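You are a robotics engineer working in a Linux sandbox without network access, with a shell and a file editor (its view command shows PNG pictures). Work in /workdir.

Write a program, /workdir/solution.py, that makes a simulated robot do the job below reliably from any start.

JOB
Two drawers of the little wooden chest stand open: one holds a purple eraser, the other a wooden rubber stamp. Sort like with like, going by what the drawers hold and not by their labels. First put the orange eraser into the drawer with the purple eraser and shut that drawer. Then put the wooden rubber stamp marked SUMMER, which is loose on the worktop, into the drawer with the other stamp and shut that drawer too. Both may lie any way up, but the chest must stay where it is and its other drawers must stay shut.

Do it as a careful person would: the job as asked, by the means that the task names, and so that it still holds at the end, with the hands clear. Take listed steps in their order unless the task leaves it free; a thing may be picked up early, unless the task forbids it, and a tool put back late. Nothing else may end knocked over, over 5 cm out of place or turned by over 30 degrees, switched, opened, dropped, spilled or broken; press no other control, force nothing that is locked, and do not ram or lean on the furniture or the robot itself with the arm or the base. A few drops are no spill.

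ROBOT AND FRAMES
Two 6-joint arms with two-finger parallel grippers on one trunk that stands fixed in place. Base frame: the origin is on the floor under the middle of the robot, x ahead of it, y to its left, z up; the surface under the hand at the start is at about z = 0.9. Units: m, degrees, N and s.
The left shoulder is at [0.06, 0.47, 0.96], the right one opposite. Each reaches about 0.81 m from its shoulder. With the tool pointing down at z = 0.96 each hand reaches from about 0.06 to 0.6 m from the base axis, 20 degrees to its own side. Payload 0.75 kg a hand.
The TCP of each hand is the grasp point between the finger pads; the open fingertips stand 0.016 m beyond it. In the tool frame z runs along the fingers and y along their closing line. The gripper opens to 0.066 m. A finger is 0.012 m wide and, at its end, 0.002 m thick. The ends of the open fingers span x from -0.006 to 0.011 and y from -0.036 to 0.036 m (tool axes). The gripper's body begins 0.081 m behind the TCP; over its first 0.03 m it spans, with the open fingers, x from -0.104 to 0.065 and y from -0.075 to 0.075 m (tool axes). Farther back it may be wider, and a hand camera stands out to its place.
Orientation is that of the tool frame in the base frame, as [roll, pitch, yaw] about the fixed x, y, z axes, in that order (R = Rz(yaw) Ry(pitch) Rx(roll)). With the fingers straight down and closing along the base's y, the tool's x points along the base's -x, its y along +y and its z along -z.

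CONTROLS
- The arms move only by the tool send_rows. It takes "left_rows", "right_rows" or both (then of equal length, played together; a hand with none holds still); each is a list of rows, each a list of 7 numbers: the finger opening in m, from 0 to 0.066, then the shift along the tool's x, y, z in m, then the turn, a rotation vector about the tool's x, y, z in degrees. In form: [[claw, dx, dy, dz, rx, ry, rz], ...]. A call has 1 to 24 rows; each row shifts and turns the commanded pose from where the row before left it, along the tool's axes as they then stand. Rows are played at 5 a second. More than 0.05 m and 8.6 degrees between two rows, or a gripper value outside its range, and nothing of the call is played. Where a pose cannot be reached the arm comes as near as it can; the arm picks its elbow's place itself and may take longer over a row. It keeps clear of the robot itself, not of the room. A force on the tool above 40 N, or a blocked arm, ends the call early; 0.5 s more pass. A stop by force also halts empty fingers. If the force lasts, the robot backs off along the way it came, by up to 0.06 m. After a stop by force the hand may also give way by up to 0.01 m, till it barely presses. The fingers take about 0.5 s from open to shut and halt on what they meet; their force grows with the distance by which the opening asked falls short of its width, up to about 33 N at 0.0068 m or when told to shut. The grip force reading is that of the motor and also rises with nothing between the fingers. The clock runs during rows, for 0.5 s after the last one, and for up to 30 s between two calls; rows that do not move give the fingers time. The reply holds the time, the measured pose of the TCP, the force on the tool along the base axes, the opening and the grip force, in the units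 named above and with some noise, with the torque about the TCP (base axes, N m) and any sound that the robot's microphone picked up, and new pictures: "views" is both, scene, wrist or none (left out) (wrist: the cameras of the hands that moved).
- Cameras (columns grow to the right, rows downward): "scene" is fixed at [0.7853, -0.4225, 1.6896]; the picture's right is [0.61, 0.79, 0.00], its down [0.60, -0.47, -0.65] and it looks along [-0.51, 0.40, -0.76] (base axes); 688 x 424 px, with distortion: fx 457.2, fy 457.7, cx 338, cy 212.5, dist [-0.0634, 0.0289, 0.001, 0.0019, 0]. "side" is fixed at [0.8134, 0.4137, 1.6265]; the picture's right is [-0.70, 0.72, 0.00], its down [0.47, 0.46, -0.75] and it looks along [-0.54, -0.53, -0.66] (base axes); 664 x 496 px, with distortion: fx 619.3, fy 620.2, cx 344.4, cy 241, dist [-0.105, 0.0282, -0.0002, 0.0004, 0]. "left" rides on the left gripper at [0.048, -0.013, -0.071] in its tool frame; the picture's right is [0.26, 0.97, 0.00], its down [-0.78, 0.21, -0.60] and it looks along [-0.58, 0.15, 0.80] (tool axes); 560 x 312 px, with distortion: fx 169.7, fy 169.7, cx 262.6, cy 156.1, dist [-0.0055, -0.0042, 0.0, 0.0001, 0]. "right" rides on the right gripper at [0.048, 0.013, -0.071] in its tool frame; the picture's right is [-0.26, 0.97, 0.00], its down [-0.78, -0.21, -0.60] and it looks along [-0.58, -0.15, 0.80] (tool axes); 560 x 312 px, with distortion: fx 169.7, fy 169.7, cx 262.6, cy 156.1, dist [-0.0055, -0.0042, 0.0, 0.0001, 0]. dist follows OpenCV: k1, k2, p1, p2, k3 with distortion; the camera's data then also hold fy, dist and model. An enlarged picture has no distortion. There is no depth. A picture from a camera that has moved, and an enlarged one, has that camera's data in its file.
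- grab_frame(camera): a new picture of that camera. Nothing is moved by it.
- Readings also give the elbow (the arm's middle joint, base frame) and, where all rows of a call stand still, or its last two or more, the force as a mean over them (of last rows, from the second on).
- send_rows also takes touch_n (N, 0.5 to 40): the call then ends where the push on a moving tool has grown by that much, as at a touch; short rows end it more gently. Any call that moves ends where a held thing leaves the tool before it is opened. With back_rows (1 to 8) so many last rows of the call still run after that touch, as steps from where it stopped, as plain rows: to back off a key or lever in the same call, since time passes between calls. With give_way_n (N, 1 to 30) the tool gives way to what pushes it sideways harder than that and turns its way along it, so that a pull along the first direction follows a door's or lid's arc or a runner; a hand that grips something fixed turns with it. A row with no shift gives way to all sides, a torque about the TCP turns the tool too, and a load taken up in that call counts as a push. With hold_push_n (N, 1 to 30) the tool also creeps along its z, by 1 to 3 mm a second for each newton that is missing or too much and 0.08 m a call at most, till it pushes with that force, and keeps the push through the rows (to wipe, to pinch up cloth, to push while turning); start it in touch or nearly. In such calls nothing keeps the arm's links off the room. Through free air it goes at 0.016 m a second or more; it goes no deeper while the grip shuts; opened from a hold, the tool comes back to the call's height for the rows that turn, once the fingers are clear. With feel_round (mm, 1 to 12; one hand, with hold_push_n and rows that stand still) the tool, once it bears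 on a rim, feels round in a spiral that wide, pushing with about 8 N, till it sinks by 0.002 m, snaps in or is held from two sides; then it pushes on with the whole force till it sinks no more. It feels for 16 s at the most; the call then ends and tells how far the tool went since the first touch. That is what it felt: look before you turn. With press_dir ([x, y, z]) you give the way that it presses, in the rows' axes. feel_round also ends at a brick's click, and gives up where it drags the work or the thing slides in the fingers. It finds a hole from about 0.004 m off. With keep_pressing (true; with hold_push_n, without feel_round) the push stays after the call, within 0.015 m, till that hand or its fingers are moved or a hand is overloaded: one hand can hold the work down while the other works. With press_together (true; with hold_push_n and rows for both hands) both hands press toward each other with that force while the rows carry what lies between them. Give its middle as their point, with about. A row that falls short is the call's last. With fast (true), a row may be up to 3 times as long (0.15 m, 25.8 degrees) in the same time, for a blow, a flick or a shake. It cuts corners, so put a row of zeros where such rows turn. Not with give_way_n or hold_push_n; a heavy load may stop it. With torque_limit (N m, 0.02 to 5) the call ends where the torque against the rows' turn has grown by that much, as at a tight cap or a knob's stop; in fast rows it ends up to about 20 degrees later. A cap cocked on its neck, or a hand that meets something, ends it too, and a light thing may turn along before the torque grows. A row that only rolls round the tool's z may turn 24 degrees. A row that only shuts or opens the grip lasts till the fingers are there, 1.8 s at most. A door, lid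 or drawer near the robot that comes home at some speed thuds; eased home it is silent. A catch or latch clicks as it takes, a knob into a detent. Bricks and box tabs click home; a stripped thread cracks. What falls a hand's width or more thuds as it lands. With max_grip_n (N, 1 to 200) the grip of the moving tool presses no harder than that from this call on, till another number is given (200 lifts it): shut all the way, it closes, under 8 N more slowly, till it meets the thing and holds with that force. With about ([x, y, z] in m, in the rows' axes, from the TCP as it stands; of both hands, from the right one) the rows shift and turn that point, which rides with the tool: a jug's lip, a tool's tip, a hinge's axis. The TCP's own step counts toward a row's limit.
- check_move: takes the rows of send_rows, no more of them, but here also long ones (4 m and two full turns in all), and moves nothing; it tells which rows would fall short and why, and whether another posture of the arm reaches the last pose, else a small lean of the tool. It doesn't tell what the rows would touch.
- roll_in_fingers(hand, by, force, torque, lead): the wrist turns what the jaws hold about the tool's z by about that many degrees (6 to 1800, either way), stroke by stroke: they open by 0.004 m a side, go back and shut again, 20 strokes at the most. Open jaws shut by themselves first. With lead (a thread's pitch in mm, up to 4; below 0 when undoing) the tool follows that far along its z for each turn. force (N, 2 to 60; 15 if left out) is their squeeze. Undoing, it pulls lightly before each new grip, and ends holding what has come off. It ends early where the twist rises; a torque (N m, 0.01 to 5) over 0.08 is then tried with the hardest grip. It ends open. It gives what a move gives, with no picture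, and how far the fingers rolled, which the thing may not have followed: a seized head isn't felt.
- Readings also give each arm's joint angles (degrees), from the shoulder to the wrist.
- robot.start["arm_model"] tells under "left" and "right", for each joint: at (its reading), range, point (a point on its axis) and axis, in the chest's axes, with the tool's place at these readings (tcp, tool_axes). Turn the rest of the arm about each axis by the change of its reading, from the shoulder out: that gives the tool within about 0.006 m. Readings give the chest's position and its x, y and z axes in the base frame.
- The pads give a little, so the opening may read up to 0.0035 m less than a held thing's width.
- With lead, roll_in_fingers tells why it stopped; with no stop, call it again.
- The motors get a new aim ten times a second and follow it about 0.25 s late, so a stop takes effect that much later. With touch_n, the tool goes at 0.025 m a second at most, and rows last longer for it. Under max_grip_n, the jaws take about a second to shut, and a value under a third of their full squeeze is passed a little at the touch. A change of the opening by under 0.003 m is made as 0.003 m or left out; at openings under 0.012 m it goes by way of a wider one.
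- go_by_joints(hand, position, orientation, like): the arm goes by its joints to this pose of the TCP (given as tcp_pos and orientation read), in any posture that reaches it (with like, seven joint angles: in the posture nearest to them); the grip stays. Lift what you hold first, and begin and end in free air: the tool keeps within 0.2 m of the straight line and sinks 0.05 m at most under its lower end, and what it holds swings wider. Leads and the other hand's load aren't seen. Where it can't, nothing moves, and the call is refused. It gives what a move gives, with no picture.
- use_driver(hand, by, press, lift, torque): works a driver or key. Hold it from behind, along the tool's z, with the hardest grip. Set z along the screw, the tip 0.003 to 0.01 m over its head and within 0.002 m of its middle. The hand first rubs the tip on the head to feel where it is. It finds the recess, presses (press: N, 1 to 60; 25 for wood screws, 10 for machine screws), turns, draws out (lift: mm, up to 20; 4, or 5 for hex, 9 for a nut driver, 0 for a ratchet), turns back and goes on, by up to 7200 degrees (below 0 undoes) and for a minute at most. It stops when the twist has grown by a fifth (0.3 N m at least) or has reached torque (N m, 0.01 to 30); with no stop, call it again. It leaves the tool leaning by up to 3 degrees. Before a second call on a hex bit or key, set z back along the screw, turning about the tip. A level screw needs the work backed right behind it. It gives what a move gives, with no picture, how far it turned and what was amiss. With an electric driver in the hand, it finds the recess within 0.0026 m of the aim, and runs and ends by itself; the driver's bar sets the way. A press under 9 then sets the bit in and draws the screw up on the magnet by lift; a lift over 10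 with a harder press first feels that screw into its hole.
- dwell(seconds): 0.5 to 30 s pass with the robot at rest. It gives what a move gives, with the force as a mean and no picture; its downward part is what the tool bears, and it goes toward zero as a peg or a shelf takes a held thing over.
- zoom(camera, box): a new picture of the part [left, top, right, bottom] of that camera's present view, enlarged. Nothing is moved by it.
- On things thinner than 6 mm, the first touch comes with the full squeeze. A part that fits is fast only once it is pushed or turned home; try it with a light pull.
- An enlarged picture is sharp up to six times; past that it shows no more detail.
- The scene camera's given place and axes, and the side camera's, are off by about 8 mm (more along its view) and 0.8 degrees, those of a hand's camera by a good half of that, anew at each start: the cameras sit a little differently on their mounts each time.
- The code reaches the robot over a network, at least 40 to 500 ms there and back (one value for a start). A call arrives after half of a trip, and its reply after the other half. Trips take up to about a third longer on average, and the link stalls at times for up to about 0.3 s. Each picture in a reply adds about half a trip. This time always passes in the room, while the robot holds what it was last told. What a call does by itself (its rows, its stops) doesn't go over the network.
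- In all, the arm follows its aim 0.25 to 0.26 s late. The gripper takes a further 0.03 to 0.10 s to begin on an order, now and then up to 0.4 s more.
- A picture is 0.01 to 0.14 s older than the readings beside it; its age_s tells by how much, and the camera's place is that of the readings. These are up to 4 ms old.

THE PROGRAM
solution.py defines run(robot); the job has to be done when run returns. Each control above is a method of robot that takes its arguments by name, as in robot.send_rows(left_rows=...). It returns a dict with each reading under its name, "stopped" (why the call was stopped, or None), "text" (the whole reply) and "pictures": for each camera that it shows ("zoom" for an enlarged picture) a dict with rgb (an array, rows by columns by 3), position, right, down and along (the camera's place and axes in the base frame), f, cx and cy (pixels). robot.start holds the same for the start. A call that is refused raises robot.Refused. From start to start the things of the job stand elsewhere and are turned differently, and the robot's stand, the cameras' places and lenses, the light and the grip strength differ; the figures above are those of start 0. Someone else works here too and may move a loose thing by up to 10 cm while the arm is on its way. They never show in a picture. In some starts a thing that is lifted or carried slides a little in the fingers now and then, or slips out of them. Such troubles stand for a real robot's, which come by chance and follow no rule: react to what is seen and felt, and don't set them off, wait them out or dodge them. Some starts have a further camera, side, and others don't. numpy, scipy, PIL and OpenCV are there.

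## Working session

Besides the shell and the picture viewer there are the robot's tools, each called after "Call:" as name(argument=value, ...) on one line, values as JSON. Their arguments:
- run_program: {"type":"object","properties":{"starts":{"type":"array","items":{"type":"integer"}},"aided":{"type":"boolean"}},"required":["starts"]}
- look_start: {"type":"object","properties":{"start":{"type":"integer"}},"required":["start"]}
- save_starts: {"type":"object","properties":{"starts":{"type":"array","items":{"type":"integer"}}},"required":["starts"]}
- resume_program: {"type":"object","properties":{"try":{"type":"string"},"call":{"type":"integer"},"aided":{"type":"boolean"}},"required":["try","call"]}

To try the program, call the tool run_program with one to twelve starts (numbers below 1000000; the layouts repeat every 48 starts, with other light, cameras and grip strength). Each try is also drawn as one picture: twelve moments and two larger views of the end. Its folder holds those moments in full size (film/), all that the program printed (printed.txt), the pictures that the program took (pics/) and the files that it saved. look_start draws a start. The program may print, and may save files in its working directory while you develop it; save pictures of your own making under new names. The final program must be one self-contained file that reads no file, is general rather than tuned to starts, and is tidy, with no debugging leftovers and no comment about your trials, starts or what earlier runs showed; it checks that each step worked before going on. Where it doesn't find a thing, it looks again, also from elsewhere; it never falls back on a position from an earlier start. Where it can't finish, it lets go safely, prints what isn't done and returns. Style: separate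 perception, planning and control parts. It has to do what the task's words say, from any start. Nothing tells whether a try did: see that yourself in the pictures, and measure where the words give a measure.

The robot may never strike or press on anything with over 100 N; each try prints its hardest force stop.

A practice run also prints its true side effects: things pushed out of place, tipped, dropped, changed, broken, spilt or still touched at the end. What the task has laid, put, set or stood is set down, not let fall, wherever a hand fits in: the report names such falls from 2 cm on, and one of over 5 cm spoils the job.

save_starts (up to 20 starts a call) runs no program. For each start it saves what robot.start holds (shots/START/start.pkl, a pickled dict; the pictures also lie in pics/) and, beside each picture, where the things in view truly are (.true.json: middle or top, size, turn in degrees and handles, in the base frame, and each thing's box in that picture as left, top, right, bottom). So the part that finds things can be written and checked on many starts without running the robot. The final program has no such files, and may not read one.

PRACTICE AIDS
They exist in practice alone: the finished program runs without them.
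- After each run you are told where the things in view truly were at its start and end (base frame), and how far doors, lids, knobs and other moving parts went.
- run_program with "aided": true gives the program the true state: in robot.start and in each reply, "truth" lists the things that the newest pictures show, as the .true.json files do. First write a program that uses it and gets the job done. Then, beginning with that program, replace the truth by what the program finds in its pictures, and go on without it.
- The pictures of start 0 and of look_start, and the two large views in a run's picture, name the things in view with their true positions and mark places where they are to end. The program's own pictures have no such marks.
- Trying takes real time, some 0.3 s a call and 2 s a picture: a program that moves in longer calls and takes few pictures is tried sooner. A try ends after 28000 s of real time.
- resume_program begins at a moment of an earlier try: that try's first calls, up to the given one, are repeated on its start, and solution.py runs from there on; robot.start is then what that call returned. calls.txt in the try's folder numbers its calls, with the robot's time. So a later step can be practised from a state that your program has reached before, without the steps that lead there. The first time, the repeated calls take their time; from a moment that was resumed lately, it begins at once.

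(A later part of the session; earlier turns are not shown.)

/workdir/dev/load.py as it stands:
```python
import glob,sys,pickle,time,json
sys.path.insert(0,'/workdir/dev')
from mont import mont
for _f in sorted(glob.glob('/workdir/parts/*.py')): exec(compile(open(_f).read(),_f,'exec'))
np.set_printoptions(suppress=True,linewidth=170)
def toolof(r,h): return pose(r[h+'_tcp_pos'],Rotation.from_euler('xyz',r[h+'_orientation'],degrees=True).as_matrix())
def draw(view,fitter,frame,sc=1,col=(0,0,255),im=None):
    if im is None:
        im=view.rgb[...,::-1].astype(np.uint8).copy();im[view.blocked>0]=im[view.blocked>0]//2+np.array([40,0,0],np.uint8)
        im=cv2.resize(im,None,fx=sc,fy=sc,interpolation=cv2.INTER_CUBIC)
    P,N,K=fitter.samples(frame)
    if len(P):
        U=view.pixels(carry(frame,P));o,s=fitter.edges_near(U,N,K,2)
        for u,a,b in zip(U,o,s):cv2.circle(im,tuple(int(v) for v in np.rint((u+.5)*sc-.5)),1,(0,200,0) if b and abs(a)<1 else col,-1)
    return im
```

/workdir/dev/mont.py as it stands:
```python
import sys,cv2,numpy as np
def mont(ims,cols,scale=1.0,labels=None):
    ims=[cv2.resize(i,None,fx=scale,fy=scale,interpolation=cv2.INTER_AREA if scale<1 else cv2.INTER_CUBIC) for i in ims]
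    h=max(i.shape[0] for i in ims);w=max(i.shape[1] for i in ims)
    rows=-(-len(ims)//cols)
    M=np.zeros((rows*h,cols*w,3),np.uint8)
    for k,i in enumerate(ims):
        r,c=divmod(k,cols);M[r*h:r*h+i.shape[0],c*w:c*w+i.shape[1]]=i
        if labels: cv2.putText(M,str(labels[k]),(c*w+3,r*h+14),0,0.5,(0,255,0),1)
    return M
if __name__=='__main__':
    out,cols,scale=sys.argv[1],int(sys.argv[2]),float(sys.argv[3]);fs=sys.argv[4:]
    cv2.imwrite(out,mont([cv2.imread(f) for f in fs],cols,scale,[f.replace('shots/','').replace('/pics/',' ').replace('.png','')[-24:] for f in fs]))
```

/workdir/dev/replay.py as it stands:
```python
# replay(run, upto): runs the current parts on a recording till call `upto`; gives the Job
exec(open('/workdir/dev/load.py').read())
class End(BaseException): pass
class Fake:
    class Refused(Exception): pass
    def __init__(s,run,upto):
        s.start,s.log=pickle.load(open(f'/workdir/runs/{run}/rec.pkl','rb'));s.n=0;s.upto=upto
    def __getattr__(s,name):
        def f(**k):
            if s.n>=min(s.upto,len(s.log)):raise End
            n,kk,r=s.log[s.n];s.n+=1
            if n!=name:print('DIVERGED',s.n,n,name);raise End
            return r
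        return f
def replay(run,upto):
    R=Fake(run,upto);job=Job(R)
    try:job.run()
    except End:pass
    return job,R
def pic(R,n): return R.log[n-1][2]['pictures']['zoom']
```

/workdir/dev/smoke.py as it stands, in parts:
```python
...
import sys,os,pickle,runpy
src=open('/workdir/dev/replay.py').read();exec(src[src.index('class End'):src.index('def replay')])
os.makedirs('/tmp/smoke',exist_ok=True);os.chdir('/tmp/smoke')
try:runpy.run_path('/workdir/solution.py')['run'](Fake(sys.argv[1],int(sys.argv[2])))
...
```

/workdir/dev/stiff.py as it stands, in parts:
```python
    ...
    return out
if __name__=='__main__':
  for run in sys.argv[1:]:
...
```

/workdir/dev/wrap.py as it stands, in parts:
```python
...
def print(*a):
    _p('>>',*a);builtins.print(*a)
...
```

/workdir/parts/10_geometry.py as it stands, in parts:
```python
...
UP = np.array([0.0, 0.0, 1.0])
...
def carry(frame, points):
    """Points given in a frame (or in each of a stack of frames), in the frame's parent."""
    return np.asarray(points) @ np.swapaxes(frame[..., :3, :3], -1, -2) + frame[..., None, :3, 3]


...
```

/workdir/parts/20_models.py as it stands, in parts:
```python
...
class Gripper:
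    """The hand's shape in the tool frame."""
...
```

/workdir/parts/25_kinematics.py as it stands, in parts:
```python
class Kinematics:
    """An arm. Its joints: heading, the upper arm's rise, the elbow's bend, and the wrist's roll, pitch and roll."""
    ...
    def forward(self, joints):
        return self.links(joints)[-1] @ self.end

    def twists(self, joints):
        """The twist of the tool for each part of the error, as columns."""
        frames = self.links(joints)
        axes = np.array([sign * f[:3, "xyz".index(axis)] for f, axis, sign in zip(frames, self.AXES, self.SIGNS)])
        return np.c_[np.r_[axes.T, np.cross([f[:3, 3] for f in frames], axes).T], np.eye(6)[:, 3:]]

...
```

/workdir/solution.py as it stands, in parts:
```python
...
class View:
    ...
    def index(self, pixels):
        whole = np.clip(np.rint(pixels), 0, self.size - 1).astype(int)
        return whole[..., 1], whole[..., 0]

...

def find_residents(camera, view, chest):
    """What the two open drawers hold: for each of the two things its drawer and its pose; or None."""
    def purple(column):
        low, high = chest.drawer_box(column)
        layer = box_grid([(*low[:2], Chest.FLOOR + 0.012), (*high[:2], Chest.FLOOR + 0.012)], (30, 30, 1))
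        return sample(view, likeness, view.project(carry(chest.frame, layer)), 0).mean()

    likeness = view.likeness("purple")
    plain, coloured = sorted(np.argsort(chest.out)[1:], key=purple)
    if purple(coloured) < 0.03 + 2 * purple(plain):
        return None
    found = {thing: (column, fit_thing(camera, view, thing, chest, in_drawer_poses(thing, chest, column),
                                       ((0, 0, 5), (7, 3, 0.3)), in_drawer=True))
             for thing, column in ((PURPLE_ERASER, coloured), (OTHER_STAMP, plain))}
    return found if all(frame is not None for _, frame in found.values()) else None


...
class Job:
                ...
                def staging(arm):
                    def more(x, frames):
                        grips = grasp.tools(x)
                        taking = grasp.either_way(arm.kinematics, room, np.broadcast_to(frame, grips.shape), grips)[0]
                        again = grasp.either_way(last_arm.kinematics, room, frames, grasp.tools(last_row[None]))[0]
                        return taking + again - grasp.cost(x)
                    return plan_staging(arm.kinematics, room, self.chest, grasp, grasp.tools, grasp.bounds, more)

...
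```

```bash
cd /workdir && cat > /tmp/seq.py <<'E'
exec(open('/workdir/dev/load.py').read())
D=pickle.load(open('/tmp/lag.pkl','rb'));R=180/np.pi
for n,h,calls in D:
    if (n,h) in (('017_start65','right'),):
        for k in calls[:46]:
            a=k['aims'];q=k['q1'];nz=np.flatnonzero(np.abs(np.diff(a,axis=0)).max(1)>1e-5);last=(a[nz[-1]+1]-a[nz[-1]])*R if len(nz) else np.zeros(6)
            print(f"{k['n']:3d} r{len(a)-1:2d} q{q[1]*R:3.0f},{q[2]*R:3.0f} |",' | '.join(f"da{(a[-1]-a[0])[j]*R:6.1f} l{last[j]:5.1f} mv{(q-k['q0'])[j]*R:6.1f} lag{(q-a[-1])[j]*R:5.2f}" for j in(1,2,4)))
E
python /tmp/seq.py
```

```text
  6 r12 q103, 98 | da  42.1 l  3.7 mv  40.9 lag-1.35 | da  67.0 l  6.0 mv  67.0 lag 0.12 | da -92.1 l -8.3 mv -91.7 lag 0.34
  8 r 9 q112, 90 | da   9.2 l  1.1 mv   9.8 lag-0.77 | da  -8.6 l -1.0 mv  -8.2 lag 0.52 | da  72.7 l  9.0 mv  72.3 lag-0.05
 11 r18 q 52, 42 | da -60.8 l -3.5 mv -60.2 lag-0.18 | da -48.8 l -2.9 mv -47.7 lag 1.58 | da -23.7 l -1.4 mv -23.6 lag 0.02
 16 r17 q110, 88 | da  59.1 l  3.6 mv  58.3 lag-1.01 | da  47.5 l  2.9 mv  45.5 lag-0.43 | da  25.1 l  1.6 mv  24.9 lag-0.18
 24 r24 q 63, 64 | da -47.8 l -1.9 mv -47.1 lag-0.22 | da -24.6 l -0.9 mv -23.3 lag 0.85 | da  -9.2 l -0.4 mv  -9.1 lag-0.04
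 25 r 4 q 58, 61 | da  -5.6 l -1.9 mv  -5.7 lag-0.37 | da  -2.8 l -0.9 mv  -3.1 lag 0.57 | da  -1.1 l -0.4 mv  -0.7 lag 0.27
 27 r 6 q 58, 74 | da   2.4 l  0.2 mv   0.5 lag-2.27 | da  13.3 l  2.3 mv  12.7 lag-0.12 | da -13.1 l -2.6 mv -13.1 lag 0.27
 28 r 2 q 59, 73 | da   0.6 l  0.6 mv   0.6 lag-2.28 | da  -1.1 l -1.1 mv  -0.4 lag 0.55 | da  -0.0 l -0.0 mv  -0.1 lag 0.17
 29 r 2 q 59, 74 | da   0.3 l  0.3 mv   0.4 lag-2.20 | da   1.0 l  1.0 mv   0.3 lag-0.18 | da  -0.0 l -0.0 mv  -0.1 lag 0.07
 31 r 7 q 58, 78 | da  -2.7 l -0.1 mv  -1.0 lag-0.48 | da   4.4 l  0.7 mv   4.4 lag-0.20 | da  -5.8 l -0.9 mv  -5.7 lag 0.19
 32 r 2 q 58, 78 | da   2.0 l  2.0 mv   0.3 lag-2.17 | da   0.0 l  0.0 mv   0.3 lag 0.07 | da  -0.0 l -0.0 mv  -0.0 lag 0.15
 33 r 2 q 59, 78 | da   0.0 l  0.0 mv   0.3 lag-1.96 | da  -0.9 l -0.9 mv  -0.1 lag 0.87 | da   0.4 l  0.4 mv   0.2 lag-0.04
 34 r 4 q 59, 78 | da   0.0 l  0.0 mv   0.1 lag-1.90 | da   0.0 l  0.0 mv  -0.0 lag 0.84 | da  -0.0 l  0.0 mv  -0.0 lag-0.05
 35 r 2 q 59, 77 | da   0.6 l  0.6 mv   0.4 lag-2.14 | da  -1.0 l -1.0 mv  -0.8 lag 1.12 | da   1.6 l  1.6 mv   1.1 lag-0.55
 36 r11 q 60, 68 | da   1.5 l  0.1 mv   1.1 lag-2.48 | da  -8.6 l -1.0 mv  -9.3 lag 0.42 | da  10.0 l  1.0 mv  10.6 lag 0.06
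 38 r24 q 58, 58 | da  -3.8 l -0.1 mv  -1.8 lag-0.49 | da -10.1 l -0.4 mv -10.0 lag 0.52 | da -15.3 l -0.6 mv -14.7 lag 0.62
 39 r10 q 58, 55 | da  -0.6 l -0.1 mv  -0.4 lag-0.25 | da  -3.7 l -0.4 mv  -3.2 lag 0.98 | da  -5.7 l -0.6 mv  -5.9 lag 0.38
 41 r15 q 40, 25 | da -18.8 l -1.8 mv -18.3 lag 0.19 | da -30.5 l -3.2 mv -29.6 lag 1.91 | da  13.8 l  1.5 mv  12.6 lag-0.79
 43 r15 q 58, 55 | da  20.8 l  1.0 mv  18.2 lag-2.41 | da  31.7 l  1.5 mv  29.6 lag-0.14 | da -13.7 l -0.6 mv -12.4 lag 0.51
 46 r10 q 56, 51 | da  -1.3 l -0.1 mv  -1.6 lag-0.66 | da  -3.9 l -0.3 mv  -3.9 lag 0.22 | da   4.5 l  0.4 mv   4.7 lag 0.35
 48 r15 q 38, 21 | da -18.8 l -1.9 mv -18.3 lag-0.16 | da -31.3 l -3.4 mv -30.0 lag 1.52 | da  11.6 l  1.4 mv  10.6 lag-0.67
 51 r 2 q 38, 23 | da   2.6 l  2.6 mv  -0.1 lag-2.88 | da   4.3 l  4.3 mv   1.7 lag-1.06 | da  -2.9 l -2.9 mv  -1.4 lag 0.80
 54 r 7 q 40, 32 | da   2.0 l  0.3 mv   2.0 lag-2.89 | da   8.0 l  1.3 mv   9.0 lag-0.07 | da  -6.1 l -1.0 mv  -6.5 lag 0.39
 56 r 2 q 40, 32 | da   0.1 l  0.1 mv   0.7 lag-2.34 | da  -1.8 l -1.8 mv   0.0 lag 1.73 | da   1.1 l  1.1 mv   0.1 lag-0.58
 57 r 2 q 40, 32 | da  -2.5 l -2.5 mv  -0.1 lag 0.03 | da  -0.3 l -0.3 mv  -0.4 lag 1.61 | da   0.1 l  0.1 mv   0.1 lag-0.61
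 58 r 2 q 40, 32 | da  -0.1 l -0.1 mv  -0.1 lag 0.11 | da  -0.1 l -0.1 mv  -0.1 lag 1.62 | da   0.1 l  0.1 mv   0.0 lag-0.66
 59 r 2 q 39, 31 | da  -0.1 l -0.1 mv  -0.6 lag-0.42 | da  -0.0 l -0.0 mv  -0.8 lag 0.82 | da   0.1 l  0.1 mv   0.8 lag 0.13
 60 r 5 q 40, 37 | da   3.2 l  0.2 mv   1.1 lag-2.52 | da   7.0 l  1.4 mv   6.3 lag 0.19 | da  -5.4 l -1.2 mv  -5.4 lag 0.21
 62 r 2 q 40, 36 | da   0.1 l  0.1 mv  -0.1 lag-2.65 | da  -1.3 l -1.3 mv  -1.3 lag 0.28 | da   0.5 l  0.5 mv   0.8 lag 0.47
 63 r 2 q 41, 37 | da   0.1 l  0.1 mv   0.1 lag-2.61 | da   1.3 l  1.3 mv   1.1 lag 0.11 | da  -0.6 l -0.6 mv  -0.6 lag 0.47
 64 r 2 q 41, 36 | da  -0.0 l -0.0 mv  -0.0 lag-2.62 | da  -0.8 l -0.8 mv  -0.6 lag 0.37 | da  -0.1 l -0.1 mv   0.0 lag 0.57
 65 r 2 q 41, 38 | da  -0.0 l -0.0 mv   0.2 lag-2.40 | da   0.7 l  0.7 mv   1.2 lag 0.82 | da  -0.1 l -0.1 mv  -0.8 lag-0.19
 66 r 2 q 40, 37 | da  -2.4 l -2.4 mv  -0.3 lag-0.31 | da  -0.5 l -0.5 mv  -0.5 lag 0.81 | da   0.4 l  0.4 mv   0.5 lag-0.06
 67 r 4 q 40, 37 | da   0.0 l  0.0 mv  -0.0 lag-0.32 | da   0.0 l  0.0 mv   0.0 lag 0.84 | da  -0.0 l  0.0 mv  -0.0 lag-0.11
 68 r11 q 38, 23 | da  -3.2 l -0.6 mv  -2.9 lag-0.05 | da -15.2 l -2.0 mv -14.3 lag 1.68 | da  12.0 l  1.4 mv  11.2 lag-0.95
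 69 r 4 q 45, 27 | da   9.7 l  2.4 mv   7.5 lag-2.22 | da   5.3 l  1.4 mv   4.4 lag 0.77 | da   9.2 l  3.2 mv   9.7 lag-0.46
 71 r12 q 69, 89 | da  21.3 l -3.0 mv  23.7 lag 0.13 | da  62.1 l -0.0 mv  61.5 lag 0.19 | da -59.5 l  0.0 mv -58.7 lag 0.36
 73 r 9 q 62, 85 | da  -6.6 l -0.9 mv  -7.1 lag-0.36 | da  -4.5 l -0.5 mv  -4.0 lag 0.67 | da  -3.1 l -0.4 mv  -3.3 lag 0.14
 74 r 2 q 62, 85 | da   2.4 l  2.4 mv   0.4 lag-2.32 | da   0.8 l  0.8 mv  -0.1 lag-0.22 | da   0.7 l  0.7 mv   0.8 lag 0.21
 75 r 2 q 62, 85 | da  -2.2 l -2.2 mv  -0.2 lag-0.29 | da   0.3 l  0.3 mv   0.5 lag 0.01 | da  -0.7 l -0.7 mv  -0.5 lag 0.32
 76 r 4 q 62, 85 | da  -0.0 l  0.0 mv  -0.0 lag-0.31 | da  -0.0 l  0.0 mv   0.1 lag 0.11 | da   0.0 l  0.0 mv  -0.1 lag 0.19
 79 r 8 q 59, 82 | da  -3.2 l -0.5 mv  -2.6 lag 0.26 | da  -3.9 l -0.8 mv  -3.5 lag 0.44 | da  -1.5 l -0.0 mv  -1.1 lag 0.53
 81 r 8 q 56, 77 | da  -2.9 l -0.5 mv  -2.9 lag 0.18 | da  -3.9 l -0.8 mv  -4.4 lag-0.08 | da   0.2 l  0.0 mv   0.0 lag 0.34
 83 r 8 q 54, 74 | da  -3.2 l -0.6 mv  -2.4 lag 1.00 | da  -4.0 l -0.9 mv  -3.4 lag 0.47 | da  -0.2 l  0.1 mv  -0.6 lag-0.04
 85 r 5 q 53, 72 | da  -1.1 l -0.5 mv  -1.0 lag 1.06 | da  -1.5 l -0.8 mv  -1.6 lag 0.35 | da   0.1 l  0.1 mv   0.2 lag 0.03
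 87 r16 q 52, 70 | da  -1.1 l -0.1 mv  -1.2 lag 0.91 | da  -1.7 l -0.1 mv  -1.9 lag 0.14 | da   0.3 l  0.0 mv   0.2 lag-0.06
```

```bash
cd /workdir && cat > /tmp/fit2.py <<'E'
exec(open('/workdir/dev/load.py').read())
from scipy.optimize import least_squares
D=pickle.load(open('/tmp/lag.pkl','rb'));R=180/np.pi
st=pickle.load(open('shots/0/start.pkl','rb'));K=Kinematics(st,'left')
C=[]
for i,(n,h,calls) in enumerate(D):
    for k in calls[:120]:
        a=k['aims'];q=k['q1']
        if 0.012<k['w']<.0135 or np.abs(q-a[-1]).max()*R>4 or np.abs(k['q0']-a[0]).max()*R>4:continue
        A=np.r_[a,[a[-1]]*(25-len(a))];T=K.forward(q);tip=carry(T,Gripper.TIP[None])[0]
        if tip[2]>1.1 or tip[2]<.911:continue
        tw=K.twists(q)[:,:6];J=tw[3:]+np.cross(tw[:3].T,tip).T;rad=np.array([np.cos(q[0]),np.sin(q[0]),0])
        J=np.array([rad,np.cross(UP,rad),UP])@J
        C.append((i,A,k['q0'],q,J))
I,A,Q0,Q1,J=[np.array(x) for x in zip(*C)];print(len(I))
T=K.forward(A.reshape(-1,6)).reshape(len(A),25,4,4)
c1,c2=np.cos(A[...,1]),np.cos(A[...,1]-A[...,2]);c3=T[...,0,2]*np.cos(A[...,0])+T[...,1,2]*np.sin(A[...,0])
def res(p,sel=slice(None),u=np.zeros(4)):
    g=(c1+p[0]*c2+p[1]*c3)[sel];lo=np.zeros(A[sel].shape);hi=lo.copy()
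    lo[...,0],hi[...,0]=-p[2],p[2];lo[...,1]=p[3]+p[4]*g+u[0];hi[...,1]=p[5]+p[6]*g+u[1];lo[...,2]=p[7]+u[2];hi[...,2]=p[8]+u[3]
    lo[...,3:],hi[...,3:]=-p[9],p[9];lo[...,4]+=p[10];hi[...,4]+=p[10]
    q=Q0[sel].copy()
    for t in range(1,25):q=np.clip(q,A[sel][:,t]+lo[:,t]/R,A[sel][:,t]+hi[:,t]/R)
    return np.einsum('nij,nj->ni',J[sel],Q1[sel]-q)*1000,(Q1[sel]-q)*R
f=lambda *a:(lambda r:np.r_[r[0].ravel(),r[1].ravel()*1.0])(res(*a))
p=least_squares(f,[.38,.25,.2,-.8,-1.5,.1,-.2,0,.7,.2,0],loss='soft_l1',f_scale=2,diff_step=1e-3).x;print(p.round(2))
r=res(p)[0];print('sd',r.std(0).round(2),'p1/p99',np.percentile(r,[1,99],axis=0).round(1).T.tolist())
allr=[]
for i in np.unique(I):
    s=I==i
    if s.sum()<20:continue
    u=least_squares(lambda u:np.r_[f(p,s,u),u*2],np.zeros(4)+.01,loss='soft_l1',f_scale=2,diff_step=1e-1).x;rr=res(p,s,u)[0];allr.append(rr)
    print(D[i][0][-7:],D[i][1][0],s.sum(),u.round(2),res(p,s)[0].std(0).round(1),'->',rr.std(0).round(1),rr[:,2].min().round(1))
r=np.concatenate(allr);print('sd',r.std(0).round(2),np.percentile(r,[1,99],axis=0).round(1).T.tolist())
E
python /tmp/fit2.py
```

```text
Traceback (most recent call last):
  File "/tmp/fit2.py", line 10, in <module>
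    A=np.r_[a,[a[-1]]*(25-len(a))];T=K.forward(q);tip=carry(T,Gripper.TIP[None])[0]
      ~~~~~^^^^^^^^^^^^^^^^^^^^^^^
ValueError: all the input arrays must have same number of dimensions, but the array at index 0 has 2 dimension(s) and the array at index 1 has 1 dimension(s)
```

```bash
cd /workdir && sed -i 's/A=np.r_\[a,\[a\[-1\]\]\*(25-len(a))\]/A=a[np.minimum(np.arange(25),len(a)-1)]/' /tmp/fit2.py && python /tmp/fit2.py; cp /tmp/fit2.py dev/lagfit.py
```

```text
886
[ 0.91  0.22  0.14 -0.32 -1.47  0.57 -0.56  0.04  0.81  0.17  0.01]
sd [0.88 1.39 2.88] p1/p99 [[-2.3, 2.4], [-2.1, 2.4], [-3.6, 14.1]]
start17 r 25 [ 0.13 -0.   -0.11 -0.03] [0.5 0.7 1.4] -> [0.6 0.7 1. ] -1.5
start28 r 24 [ 0.02  0.02  0.03 -0.06] [0.5 0.9 0.7] -> [0.5 0.9 0.6] -1.2
start63 l 22 [-0.08  0.04 -0.06 -0.02] [1.  0.9 0.9] -> [1.  0.9 0.8] -1.1
start48 l 25 [ 0.   -0.16  0.01 -0.1 ] [0.6 0.6 1.2] -> [0.6 0.6 0.9] -1.5
start48 r 24 [-0.04 -0.04  0.03  0.19] [0.7 0.7 0.9] -> [0.7 0.7 0.6] -1.6
start50 r 22 [0.04 0.07 0.2  0.01] [0.4 0.5 1.5] -> [0.5 0.5 1.1] -3.8
start58 r 39 [-0.   -0.01  0.02 -0.12] [0.6 0.7 1.1] -> [0.6 0.7 1. ] -3.1
start49 l 37 [0.02 0.05 0.06 0.09] [0.7 0.9 1.3] -> [0.7 0.9 1.3] -3.1
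start49 r 73 [-0.    0.09  0.1   0.17] [0.9 0.8 1.5] -> [0.9 0.8 1.5] -3.9
start51 l 69 [-0.07 -0.05  0.02 -0.07] [0.8 0.8 1.4] -> [0.8 0.8 1.3] -2.9
start51 r 21 [ 0.01  0.01 -0.06 -0.04] [1.  0.8 1.2] -> [0.9 0.8 1.1] -2.4
start52 l 33 [ 0.03 -0.05  0.08 -0.04] [0.8 0.8 0.7] -> [0.7 0.8 0.7] -1.7
start52 r 25 [ 0.01  0.05 -0.02  0.16] [0.7 0.7 1. ] -> [0.6 0.7 0.9] -2.2
start53 l 61 [ 0.11 -0.04 -0.01 -0.08] [0.9 0.7 2.7] -> [0.9 0.7 2.6] -2.8
start53 r 26 [-0.16  0.04  0.06 -0.11] [0.7 0.6 1.4] -> [0.6 0.6 0.8] -1.0
start56 l 33 [-0.21 -0.05 -0.11 -0.05] [0.7 1.1 1. ] -> [0.6 1.1 0.7] -1.3
start56 r 22 [-0.   -0.06 -0.01 -0.04] [0.9 0.7 1.3] -> [0.9 0.7 1.3] -1.9
start62 l 105 [ 0.03 -0.04 -0.04 -0.01] [0.6 0.6 0.8] -> [0.5 0.6 0.8] -2.8
start65 l 21 [0.15 0.15 0.13 0.24] [1.2 0.9 1.7] -> [1.2 0.9 1.4] -3.3
start65 r 80 [ 0.19 -0.01  0.05  0.09] [0.9 1.1 2.1] -> [0.9 1.1 1.8] -7.2
start67 r 46 [-0.2   0.28 -0.21  0.23] [1.3 4.9 9.1] -> [1.3 4.9 8.4] -4.0
sd [0.81 1.41 2.44] [[-1.9, 2.0], [-2.2, 2.3], [-3.1, 8.5]]
```

```bash
cd /workdir
sed -n '/Done: put the orange/,/locate SUMMER/p' runs/017_start65/log.txt | grep -E 'push|follow_chest s|>>|drawer_out|TEXT' | grep -v plan_push | sed 's/rpy.*//; s/  */ /g' | cut -c1-130 | head -34; echo; sed -n '/Done: put the orange/,/locate SUMMER/p' runs/017_start67/log.txt | grep -E 'push|>>|drawer_out|TEXT|STOP' | sed 's/  */ /g' | cut -c1-130 | head -24
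```

```text
>> Done: put the orange eraser with the purple eraser
 [79] push T[53.5, 75.0] ch[650. -50. 952.] y-90 t0 ff [ 3.5 -0. -5.7] e [ 1.8 0. -0.1] F [-12.2 -8.5 4.9] w13.0
 [80] follow_chest scene -> True [598.5 -64.9 900. ] 
 [81] push T[31.7, 75.0] ch[650. -50. 952.] y-90 t0 ff [ 3.5 -0. -7.5] e [ 3.7 0.5 -0.1] F [-13.4 -10.5 3.6] w13.0
 [82] follow_chest scene -> True [598.6 -64.9 900. ] 
 [83] push T[13.0, 75.0] ch[650. -50. 952.] y-90 t0 ff [ 3.5 -0. -11.3] e [ 2.1 0.4 -0.1] F [-13. -9.3 8.9] w13.0
 [84] follow_chest scene -> True [598.6 -65. 900. ] 
 [85] push T[6.3, 75.0] ch[650. -50. 952.] y-90 t0 ff [ 3.5 -0. -12. ] e [2.2 0.7 0. ] F [-13.7 -7.9 9. ] w13.0
 [86] follow_chest scene -> True [598.4 -65. 900. ] 
 [87] push T[-0.0, 75.0] ch[652. -49. 952.] y-90 t0 ff [ 3.5 -0. -12. ] e [ 3. 1.1 -0.1] F [-16.8 -10.9 9. ] w13.0
 [88] follow_chest scene -> True [599.6 -64.4 900. ] 
 [89] push T[0.0, 75.0] ch[651. -50. 952.] y-90 t0 ff [ 2. -0. 0.] e [2. 0.2 0.3] F [-10.9 -10. -2.8] w13.0
 [94] drawer_out -> 0.0035 T[0, 75, 0] chest[0.651, -0.05, 0.952]
>> Trying again: the drawer isn't shut.
 [98] drawer_out -> 0.0040 T[0, 75, 0] chest[0.651, -0.05, 0.952]
 [106] push T[-0.0, 75.0] ch[656. -48. 952.] y-89 t0 ff [ 3.5 -0. -12. ] e [ 1.2 1.7 -0.9] F [-18.5 -10.6 8.4] w13.0
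 [107] follow_chest scene -> True [603.9 -62.8 900. ] 
 [108] push T[-0.0, 75.0] ch[663. -44. 952.] y-87 t0 ff [ 3.5 0. -12. ] e [ 0.4 2.5 -0.9] F [-17.4 -10.7 7.6] w13.0
 [109] follow_chest scene -> True [610.7 -61.1 900. ] 
 [110] push T[0.1, 75.0] ch[657. -47. 952.] y-89 t0 ff [-2. -0.1 0. ] e [ 1.9 0.4 -0.6] F [19.3 14. -1.4] w13.0
>> Trying again: the chest slid with the drawer.
 [116] drawer_out -> 0.0035 T[0, 75, 0] chest[0.657, -0.047, 0.952]
 [124] push T[-0.0, 75.0] ch[662. -44. 952.] y-88 t0 ff [ 3.5 0. -12. ] e [ 2.9 1.1 -0.4] F [-18.4 -11.7 7.3] w13.0
 [125] follow_chest scene -> True [611. -60.6 900. ] 
 [126] push T[-0.0, 75.0] ch[669. -41. 952.] y-87 t0 ff [ 3.5 0.1 -12. ] e [ 1.4 1.1 -0.7] F [-18.3 -10.3 8.4] w13.0
 [127] follow_chest scene -> True [616.8 -58.9 900. ] 
 [128] push T[0.2, 75.0] ch[664. -42. 952.] y-89 t0 ff [-2. -0.1 0. ] e [ 2.2 1.6 -0.3] F [19.8 12.8 0. ] w13.0
>> Trying again: the chest slid with the drawer.
 [134] drawer_out -> 0.0005 T[0, 75, 0] chest[0.664, -0.042, 0.952]
>> Done: shut the purple eraser's drawer

>> Done: put the orange eraser with the purple eraser
 plan_push -21.9 [-18.9 -68.3 73.5] rpy[-104. 13. -138.]
 plan_push 6.6 [-18.5 -81.7 80.8] rpy[160. 40. 167.]
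 [72] push T[55.1, 75.0] ch[ 601. -100. 952.] y-90 t0 ff [ 3.5 -0. -5.7] e [ 1.9 0.9 -0.3] F [-13.7 -11. 5. ] w13.1
 [74] push T[31.7, 75.0] ch[ 601. -100. 952.] y-90 t0 ff [ 3.5 -0. -7.4] e [ 3.8 0.5 -0.5] F [-13.1 -13.2 4.8] w13.1
 [76] push T[11.4, 75.0] ch[601. -99. 952.] y-90 t0 ff [ 3.5 -0. -11.3] e [ 4.1 0.8 -0.7] F [-14. -10.5 8.1] w13.1
 [78] push T[6.8, 75.0] ch[601. -99. 952.] y-90 t0 ff [ 3.5 -0. -12. ] e [ 3.7 0.7 -0.8] F [-14.9 -10.7 7.2] w13.1
 [80] push T[-0.0, 75.0] ch[602. -99. 952.] y-90 t0 ff [ 3.5 -0. -12. ] e [ 2.9 0.8 -0.9] F [-16. -10.3 8.2] w13.1
 [82] push T[0.0, 75.0] ch[ 601. -100. 952.] y-90 t0 ff [ 2. -0. 0.] e [ 2.6 0.4 -0.4] F [-7.4 -6. -2.1] w13.1
 [87] drawer_out -> 0.0030 T[0, 75, 0] chest[0.601, -0.1, 0.952]
>> Trying again: the drawer isn't shut.
 [91] drawer_out -> 0.0030 T[0, 75, 0] chest[0.601, -0.1, 0.952]
 plan_push -22.4 [-21.2 -69.6 72.1] rpy[102. -6. 25.]
 plan_push 6.6 [-18.5 -81.7 80.7] rpy[159. 40. 166.]
 [98] push T[-0.0, 75.0] ch[605. -98. 952.] y-89 t0 ff [ 3.5 -0.1 -12. ] e [ 0.5 1. -0.8] F [-19.7 -10.1 10. ] w13.1
 [100] push T[-0.0, 75.0] ch[611. -96. 952.] y-88 t0 ff [ 3.5 -0. -12. ] e [ 0.2 1.4 -1. ] F [-20.1 -11. 9.5] w13.1
 [102] push T[1.5, 75.0] ch[607. -97. 952.] y-89 t0 ff [-2. -0. 0.] e [ 0.8 1.5 -0.2] F [19.5 11.9 -2.1] w13.1
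>> Trying again: the chest slid with the drawer.
 [108] drawer_out -> 0.0005 T[2, 75, 0] chest[0.607, -0.097, 0.952]
>> Done: shut the purple eraser's drawer
```

```bash
cd /workdir && sed -n '/locate SUMMER/,$p' runs/017_start67/log.txt | grep -E 'plan_|pick|STOP|fit_thing' | sed 's/  */ /g; s/the force on.*limit at//; s/(the readings.*one//' | cut -c1-150 | head -14; echo; sed -n '/locate SUMMER/,$p' runs/017_start62/log.txt | grep -E 'plan_|pick|set_down|fit_thing' | sed 's/  */ /g; s/corr.*->//' | cut -c1-130 | head -24; cat dev/t3.py
```

```text
 [114] fit_thing scene f49 sh 0.61 n 97 su 1.4 corr [ 0. -0.2 -0.3] 0.0 -> [480.4 -68.6 913.6] rpy[ 0. 0. 78.] ERR [-0.3 1.5 0.6] yaw-1 T(0)
 plan_stowing -60.4 [-45.4 0. ]
 plan_stowing -60.1 [ 9.3 -0. ]
 plan_stowing -30.4 [-45.4 0. ]
 plan_stowing -30.1 [ 9.3 -0. ]
 plan_staging -29.3 [351.7 -92.6 913. ] rpy[ 0. 0. -113.]
 plan_staging -16.0 [332.9 -92.4 913. ] rpy[ 0. 0. 179.]
[114] plan_pick -> right [ 14.1 -19. ] [332.9 -92.4 913. ] rpy[ 0. 0. 179.]
[114] pick SUMMER stamp right [ 14.1 -19. ]
 [116] fit_thing right f50 sh 0.83 n 62 su 0.5 corr [ 0.7 0.3 -5.5] 0.7 -> [478.4 -69.1 913.6] rpy[ 0. 0. 79.] ERR [-2.3 0.9 0.6] yaw0 T(0)
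 [120] fit_thing right f51 sh 0.51 n 52 su 0.7 corr [-0.9 -0.2 1.3] 0.4 -> [478.5 -69. 913.6] rpy[-0. 0. 79.] ERR [-13.7 7.2 12.6] yaw-1 T(0)
 STOP call 125 stopped in row 3 (right hand):  40 N  [-0.6, -0.1, -0.1] [-13.9, -12.0, -3.4]
 plan_stowing -60.4 [-45.4 0. ]
 plan_stowing -60.1 [ 9.2 -0. ]

 [113] fit_thing left f42 sh 0.28 n 17 su 2.1  None
 [114] fit_thing left f43 sh 0.96 n 73 su 1.0  [436.1 269.9 913.2] rpy[ 0. 0. 99.] ERR [-0.6 -1.1 0.2] yaw1 T(0)
 [115] fit_thing left f44 sh 0.20 n 12 su 2.0  None
 [119] fit_thing scene f46 sh 0.58 n 115 su 4.2  [436. 269.8 912.9] rpy[ 0. 0. 99.] ERR [-0.7 -1.3 -0.1] yaw1 T(0)
 plan_stowing -56.9 [13.9 0. ]
 plan_stowing -60.5 [-58. -0.]
 plan_stowing -26.9 [13.9 0. ]
 plan_stowing -30.5 [-58. -0.]
 plan_staging -0.0 [335.4 152.7 913. ] rpy[ 0. 0. 64.]
 plan_staging -153.0 [391.8 154.1 913. ] rpy[ 0. 0. 39.]
[119] plan_pick -> left [98.8 0. ] [335.4 152.7 913. ] rpy[ 0. 0. 64.]
[119] pick SUMMER stamp left [98.8 0. ]
 [121] fit_thing left f47 sh 0.97 n 168 su 0.3  [436.9 269.8 912.9] rpy[ 0. 0. 99.] ERR [ 0.1 -1.2 -0.1] yaw1 T(0)
 [123] fit_thing left f48 sh 0.91 n 158 su 0.2  [436.9 269.9 912.9] rpy[ 0. 0. 99.] ERR [ 0.1 -1.1 -0.1] yaw1 T(0)
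[127] set_down [335.4 152.7 913. ] rpy[ 0. 0. 64.]
 plan_stowing -56.8 [11.8 -0. ]
 plan_stowing -60.5 [-58. -0.]
 plan_stowing -26.8 [11.8 -0. ]
 plan_stowing -30.5 [-58. -0.]
 plan_staging -0.0 [335.4 152.7 913. ] rpy[ 0. 0. 64.]
 plan_staging -0.3 [326.8 152.4 913. ] rpy[ 0. 0. 74.]
[133] plan_pick -> left [98.8 0. ] [335.4 152.7 913. ] rpy[ 0. 0. 64.]
[133] pick SUMMER stamp left [98.8 0. ]
 [135] fit_thing left f51 sh 0.98 n 170 su 0.2  [335.9 152.3 913.6] rpy[ 0. -0. 64.] ERR [ 0.5 -2.2 0.6] yaw0 T(0)
exec(open('/workdir/dev/load.py').read())
def truth(s):
    T={}
    for c in('scene','side','left','right'):
        for t in json.load(open(f'shots/{s}/pics/000_{c}.true.json'))['things']:
            if 'centre' in t and not(t['name']=='eraser' and t['centre'][2]>.93):T[t['name']]=t
    return T
for s in [int(a) for a in sys.argv[1:]] or range(48):
    st=pickle.load(open(f'shots/{s}/start.pkl','rb'));T=truth(s);g=T['gems drawer']['centre'];ch=Chest(shift(g[0]+.027,g[1],.9),[.075,.075,0])
    K={h:Kinematics(st,h) for h in HANDS};line=f'{s:2d} {g[0]+.027:.3f} {g[1]:5.2f}';t0=time.time()
    F={n:pose(T[n]['centre'])@turn('z',T[n]['yaw']) for n in('eraser','summer stamp')}
    for col,th,n,res in((0,ORANGE_ERASER,'eraser',PURPLE_ERASER),(1,LOOSE_STAMP,'summer stamp',OTHER_STAMP)):
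        rf=shift(-.005,Chest.COLUMNS[col],.058+res.half[2])@turn('z',90)
        things=[(res,ch.frame@rf)]+([(LOOSE_STAMP,F['summer stamp'])] if col==0 else [])
        room=Room(ch,things);gr=Grasp(th.half);be=Berth(ch,col,carry(rf,res.corners),th.half)
        P={h:plan_stowing(K[h],room,gr,be,F[n]) for h in HANDS};h=max(P,key=lambda h:P[h][0]);v,x=P[h]
        G=gr.tools(x[None])[0];v2,y=plan_release(K[h],room,be,G);fr=be.poses(y[None])
        line+=f' | {h[0]} {v:5.1f} g{x[0]:4.0f}{x[1]*1e3:4.0f} rel {v2:4.1f} ypr{y[2]:5.0f}{y[3]:4.0f}{y[4]:4.0f} m {be.margin(fr)[0]:.1f} h {room.hand(ch.frame@fr@G,gr.width+.004)[0]:.1f} d{(fr[0,2,3]-.058-th.half[2])*1e3:3.0f} b{K[h].inverse(ch.frame@fr[0]@G)[2]/DEG:3.0f}'
        if v<2.5:
            I={h:plan_stowing(K[h],room,gr,be,None)[0] for h in HANDS};line+=f' ideal l{I["left"]:.1f} r{I["right"]:.1f}'
        def room_at(o):
            out=list(ch.out);out[col]=o;return Room(Chest(ch.frame,out))
        if 0:line+=' push '+'/'.join(f'{plan_push(K[h],room_at,ch,col)[0]:.1f}' for h in HANDS)
        ch.out[col]=0
    print(line,f'{time.time()-t0:.0f}s',flush=True)
```

```bash
cd /workdir && grep -E '^\s+\[1[23]\] fit_thing' runs/017_*/log.txt | awk 'NR%2==0' | sed 's/corr.*->//; s/  */ /g' | cut -c6-140; python - <<'E'
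exec(open('dev/replay.py').read())
for r,n in(('65',94),('67',87),('65',116)):
    st,log=pickle.load(open(f'runs/017_start{r}/rec.pkl','rb'))
    cv2.imwrite(f'/tmp/p{r}_{n}.png',log[n-1][2]['pictures']['zoom']['rgb'][...,::-1])
E
F=$(grep -E '^\s+\[94\] register' runs/017_start65/log.txt | awk '{printf "%03d",substr($4,2)}'); G=$(grep -E '^\s+\[87\] register' runs/017_start67/log.txt | awk '{printf "%03d",substr($4,2)}'); python dev/mont.py /tmp/m.png 3 1 runs/017_start62/f005* runs/017_start67/f005* runs/017_start52/f005* runs/017_start65/f${F}* runs/017_start67/f${G}* /tmp/p67_87.png
```

```text
017_start49/log.txt: [13] fit_thing right f5 sh 0.67 n 73 su 1.4 [536.5 -45.8 972.1] rpy[-0. -0. 90.] ERR [-1.8 -0.1 1.1] yaw0 T(0)
017_start51/log.txt: [13] fit_thing left f5 sh 0.66 n 70 su 1.5 [589. 96.4 972.9] rpy[-0. 0. 90.] ERR [-2.4 -0.7 1.9] yaw-1 T(0)
017_start52/log.txt: [13] fit_thing left f5 sh 0.62 n 65 su 1.4 [527.8 50.9 972.5] rpy[-0. 0. 90.] ERR [-2.3 -0.4 1.5] yaw-0 T(0)
017_start53/log.txt: [13] fit_thing right f5 sh 0.67 n 74 su 1.4 [535.4 -50.4 971.9] rpy[-0. -0. 90.] ERR [-1.6 -0. 0.9] yaw0 T(0)
017_start56/log.txt: [13] fit_thing left f5 sh 0.63 n 64 su 3.3 [539.8 51.2 972.3] rpy[-0. 0. 90.] ERR [-2.1 -0.4 1.3] yaw0 T(0)
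017_start62/log.txt: [13] fit_thing left f5 sh 0.73 n 59 su 1.9 [497. 153.1 970.1] rpy[ 0. 0. 90.] ERR [-47. -4.8 -0.9] yaw-0 T(0)
017_start65/log.txt: [13] fit_thing right f5 sh 0.66 n 67 su 0.8 [591.9 -65.1 972.1] rpy[-0. -0. 89.] ERR [-1.6 -0.3 1.1] yaw-0 T(0)
017_start67/log.txt: [13] fit_thing right f5 sh 0.63 n 57 su 3.1 [ 490.6 -100. 968.6] rpy[ 0. 0. 89.] ERR [-45.6 -1.9 -2.4] yaw-0 T(0)
```

View /tmp/m.png

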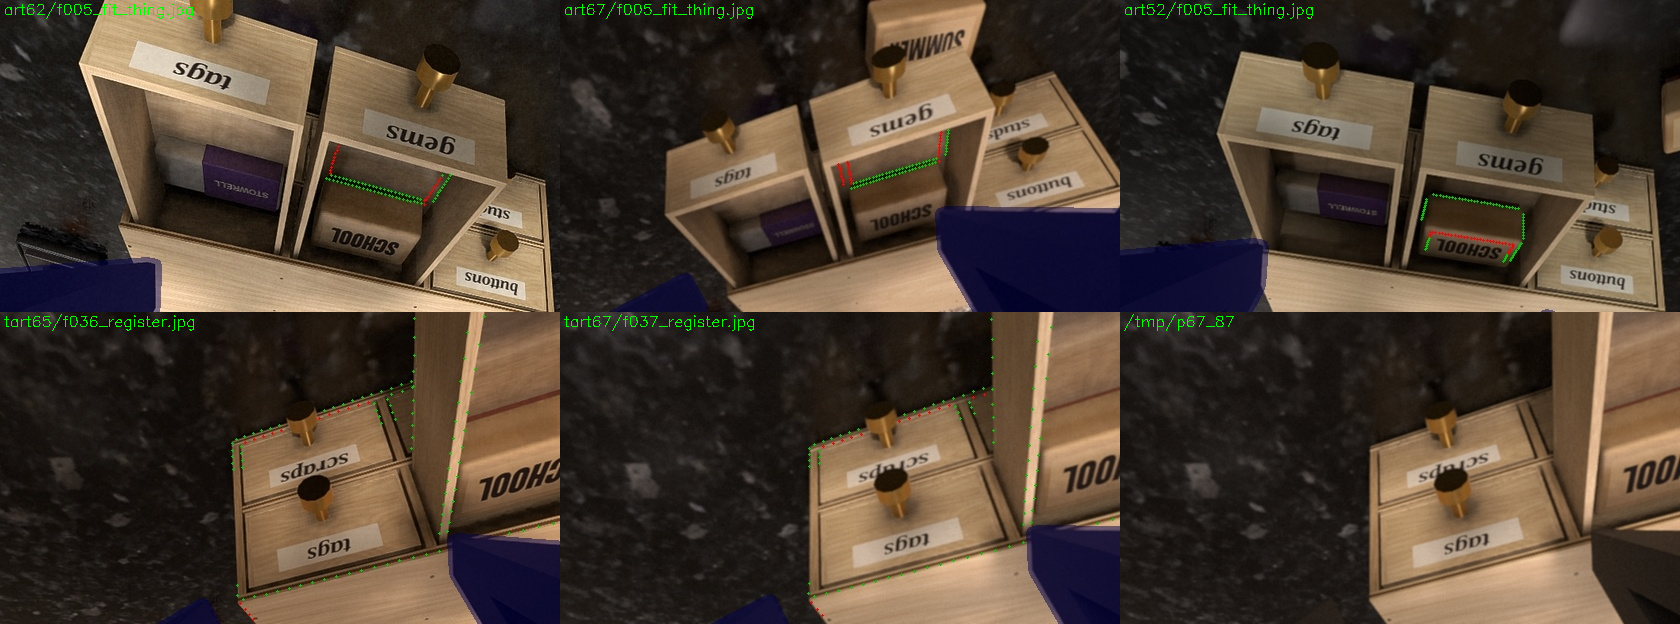

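```bash
cd /workdir
mkdir -p sets && cat > dev/dump.py <<'E'
# replays runs with the solution.py saved in their folder, dumping inputs of perception functions -> sets/
import sys,os,pickle,glob,numpy as np
src=open('/workdir/dev/replay.py').read();exec(src[src.index('class End'):src.index('def replay')])
os.makedirs('/tmp/smoke',exist_ok=True);os.chdir('/tmp/smoke')
for spec in sys.argv[1:]:
    run,upto=spec.split(':');G={'__name__':'s'};exec(open(f'/workdir/runs/{run}/solution.py').read(),G);R=Fake(run,int(upto))
    def hook(name):
        g=G[name]
        def f(*a,**k):
            v=[x for x in a if isinstance(x,G['View'])][0];c=[x for x in a if isinstance(x,G['Chest'])][0];cam=[x for x in a if isinstance(x,G['Camera'])]
            d=dict(pic=R.log[R.n-1][2]['pictures']['zoom'],frame=v.frame,blocked=v.blocked,chest=c.frame,out=list(c.out),truth=dict(G['_R'].truth),arg=a[-1] if name=='drawer_out' else None,ways=cam[0].twists()@np.linalg.cholesky(cam[0].spread) if cam else None)
            pickle.dump(d,open(f'/workdir/sets/{name}_{run}_{R.n}_{d["arg"]}.pkl','wb'));return g(*a,**k)
        G[name]=f
    hook('drawer_out');hook('find_residents')
    try:G['run'](R)
    except End:pass
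E
(python dev/dump.py 017_start65:240 017_start52:170 017_start62:14 017_start53:80 016_start48:140 015_start17:70 015_start3:80 >/dev/null 2>&1 &
python dev/dump.py 017_start67:110 017_start49:95 017_start56:150 017_start51:14 016_start58:94 016_start50:70 015_start28:70 015_start63:70 >/dev/null 2>&1; wait); sleep 20; ls sets | wc -l; pgrep -f dump.py
```

```text
88
```

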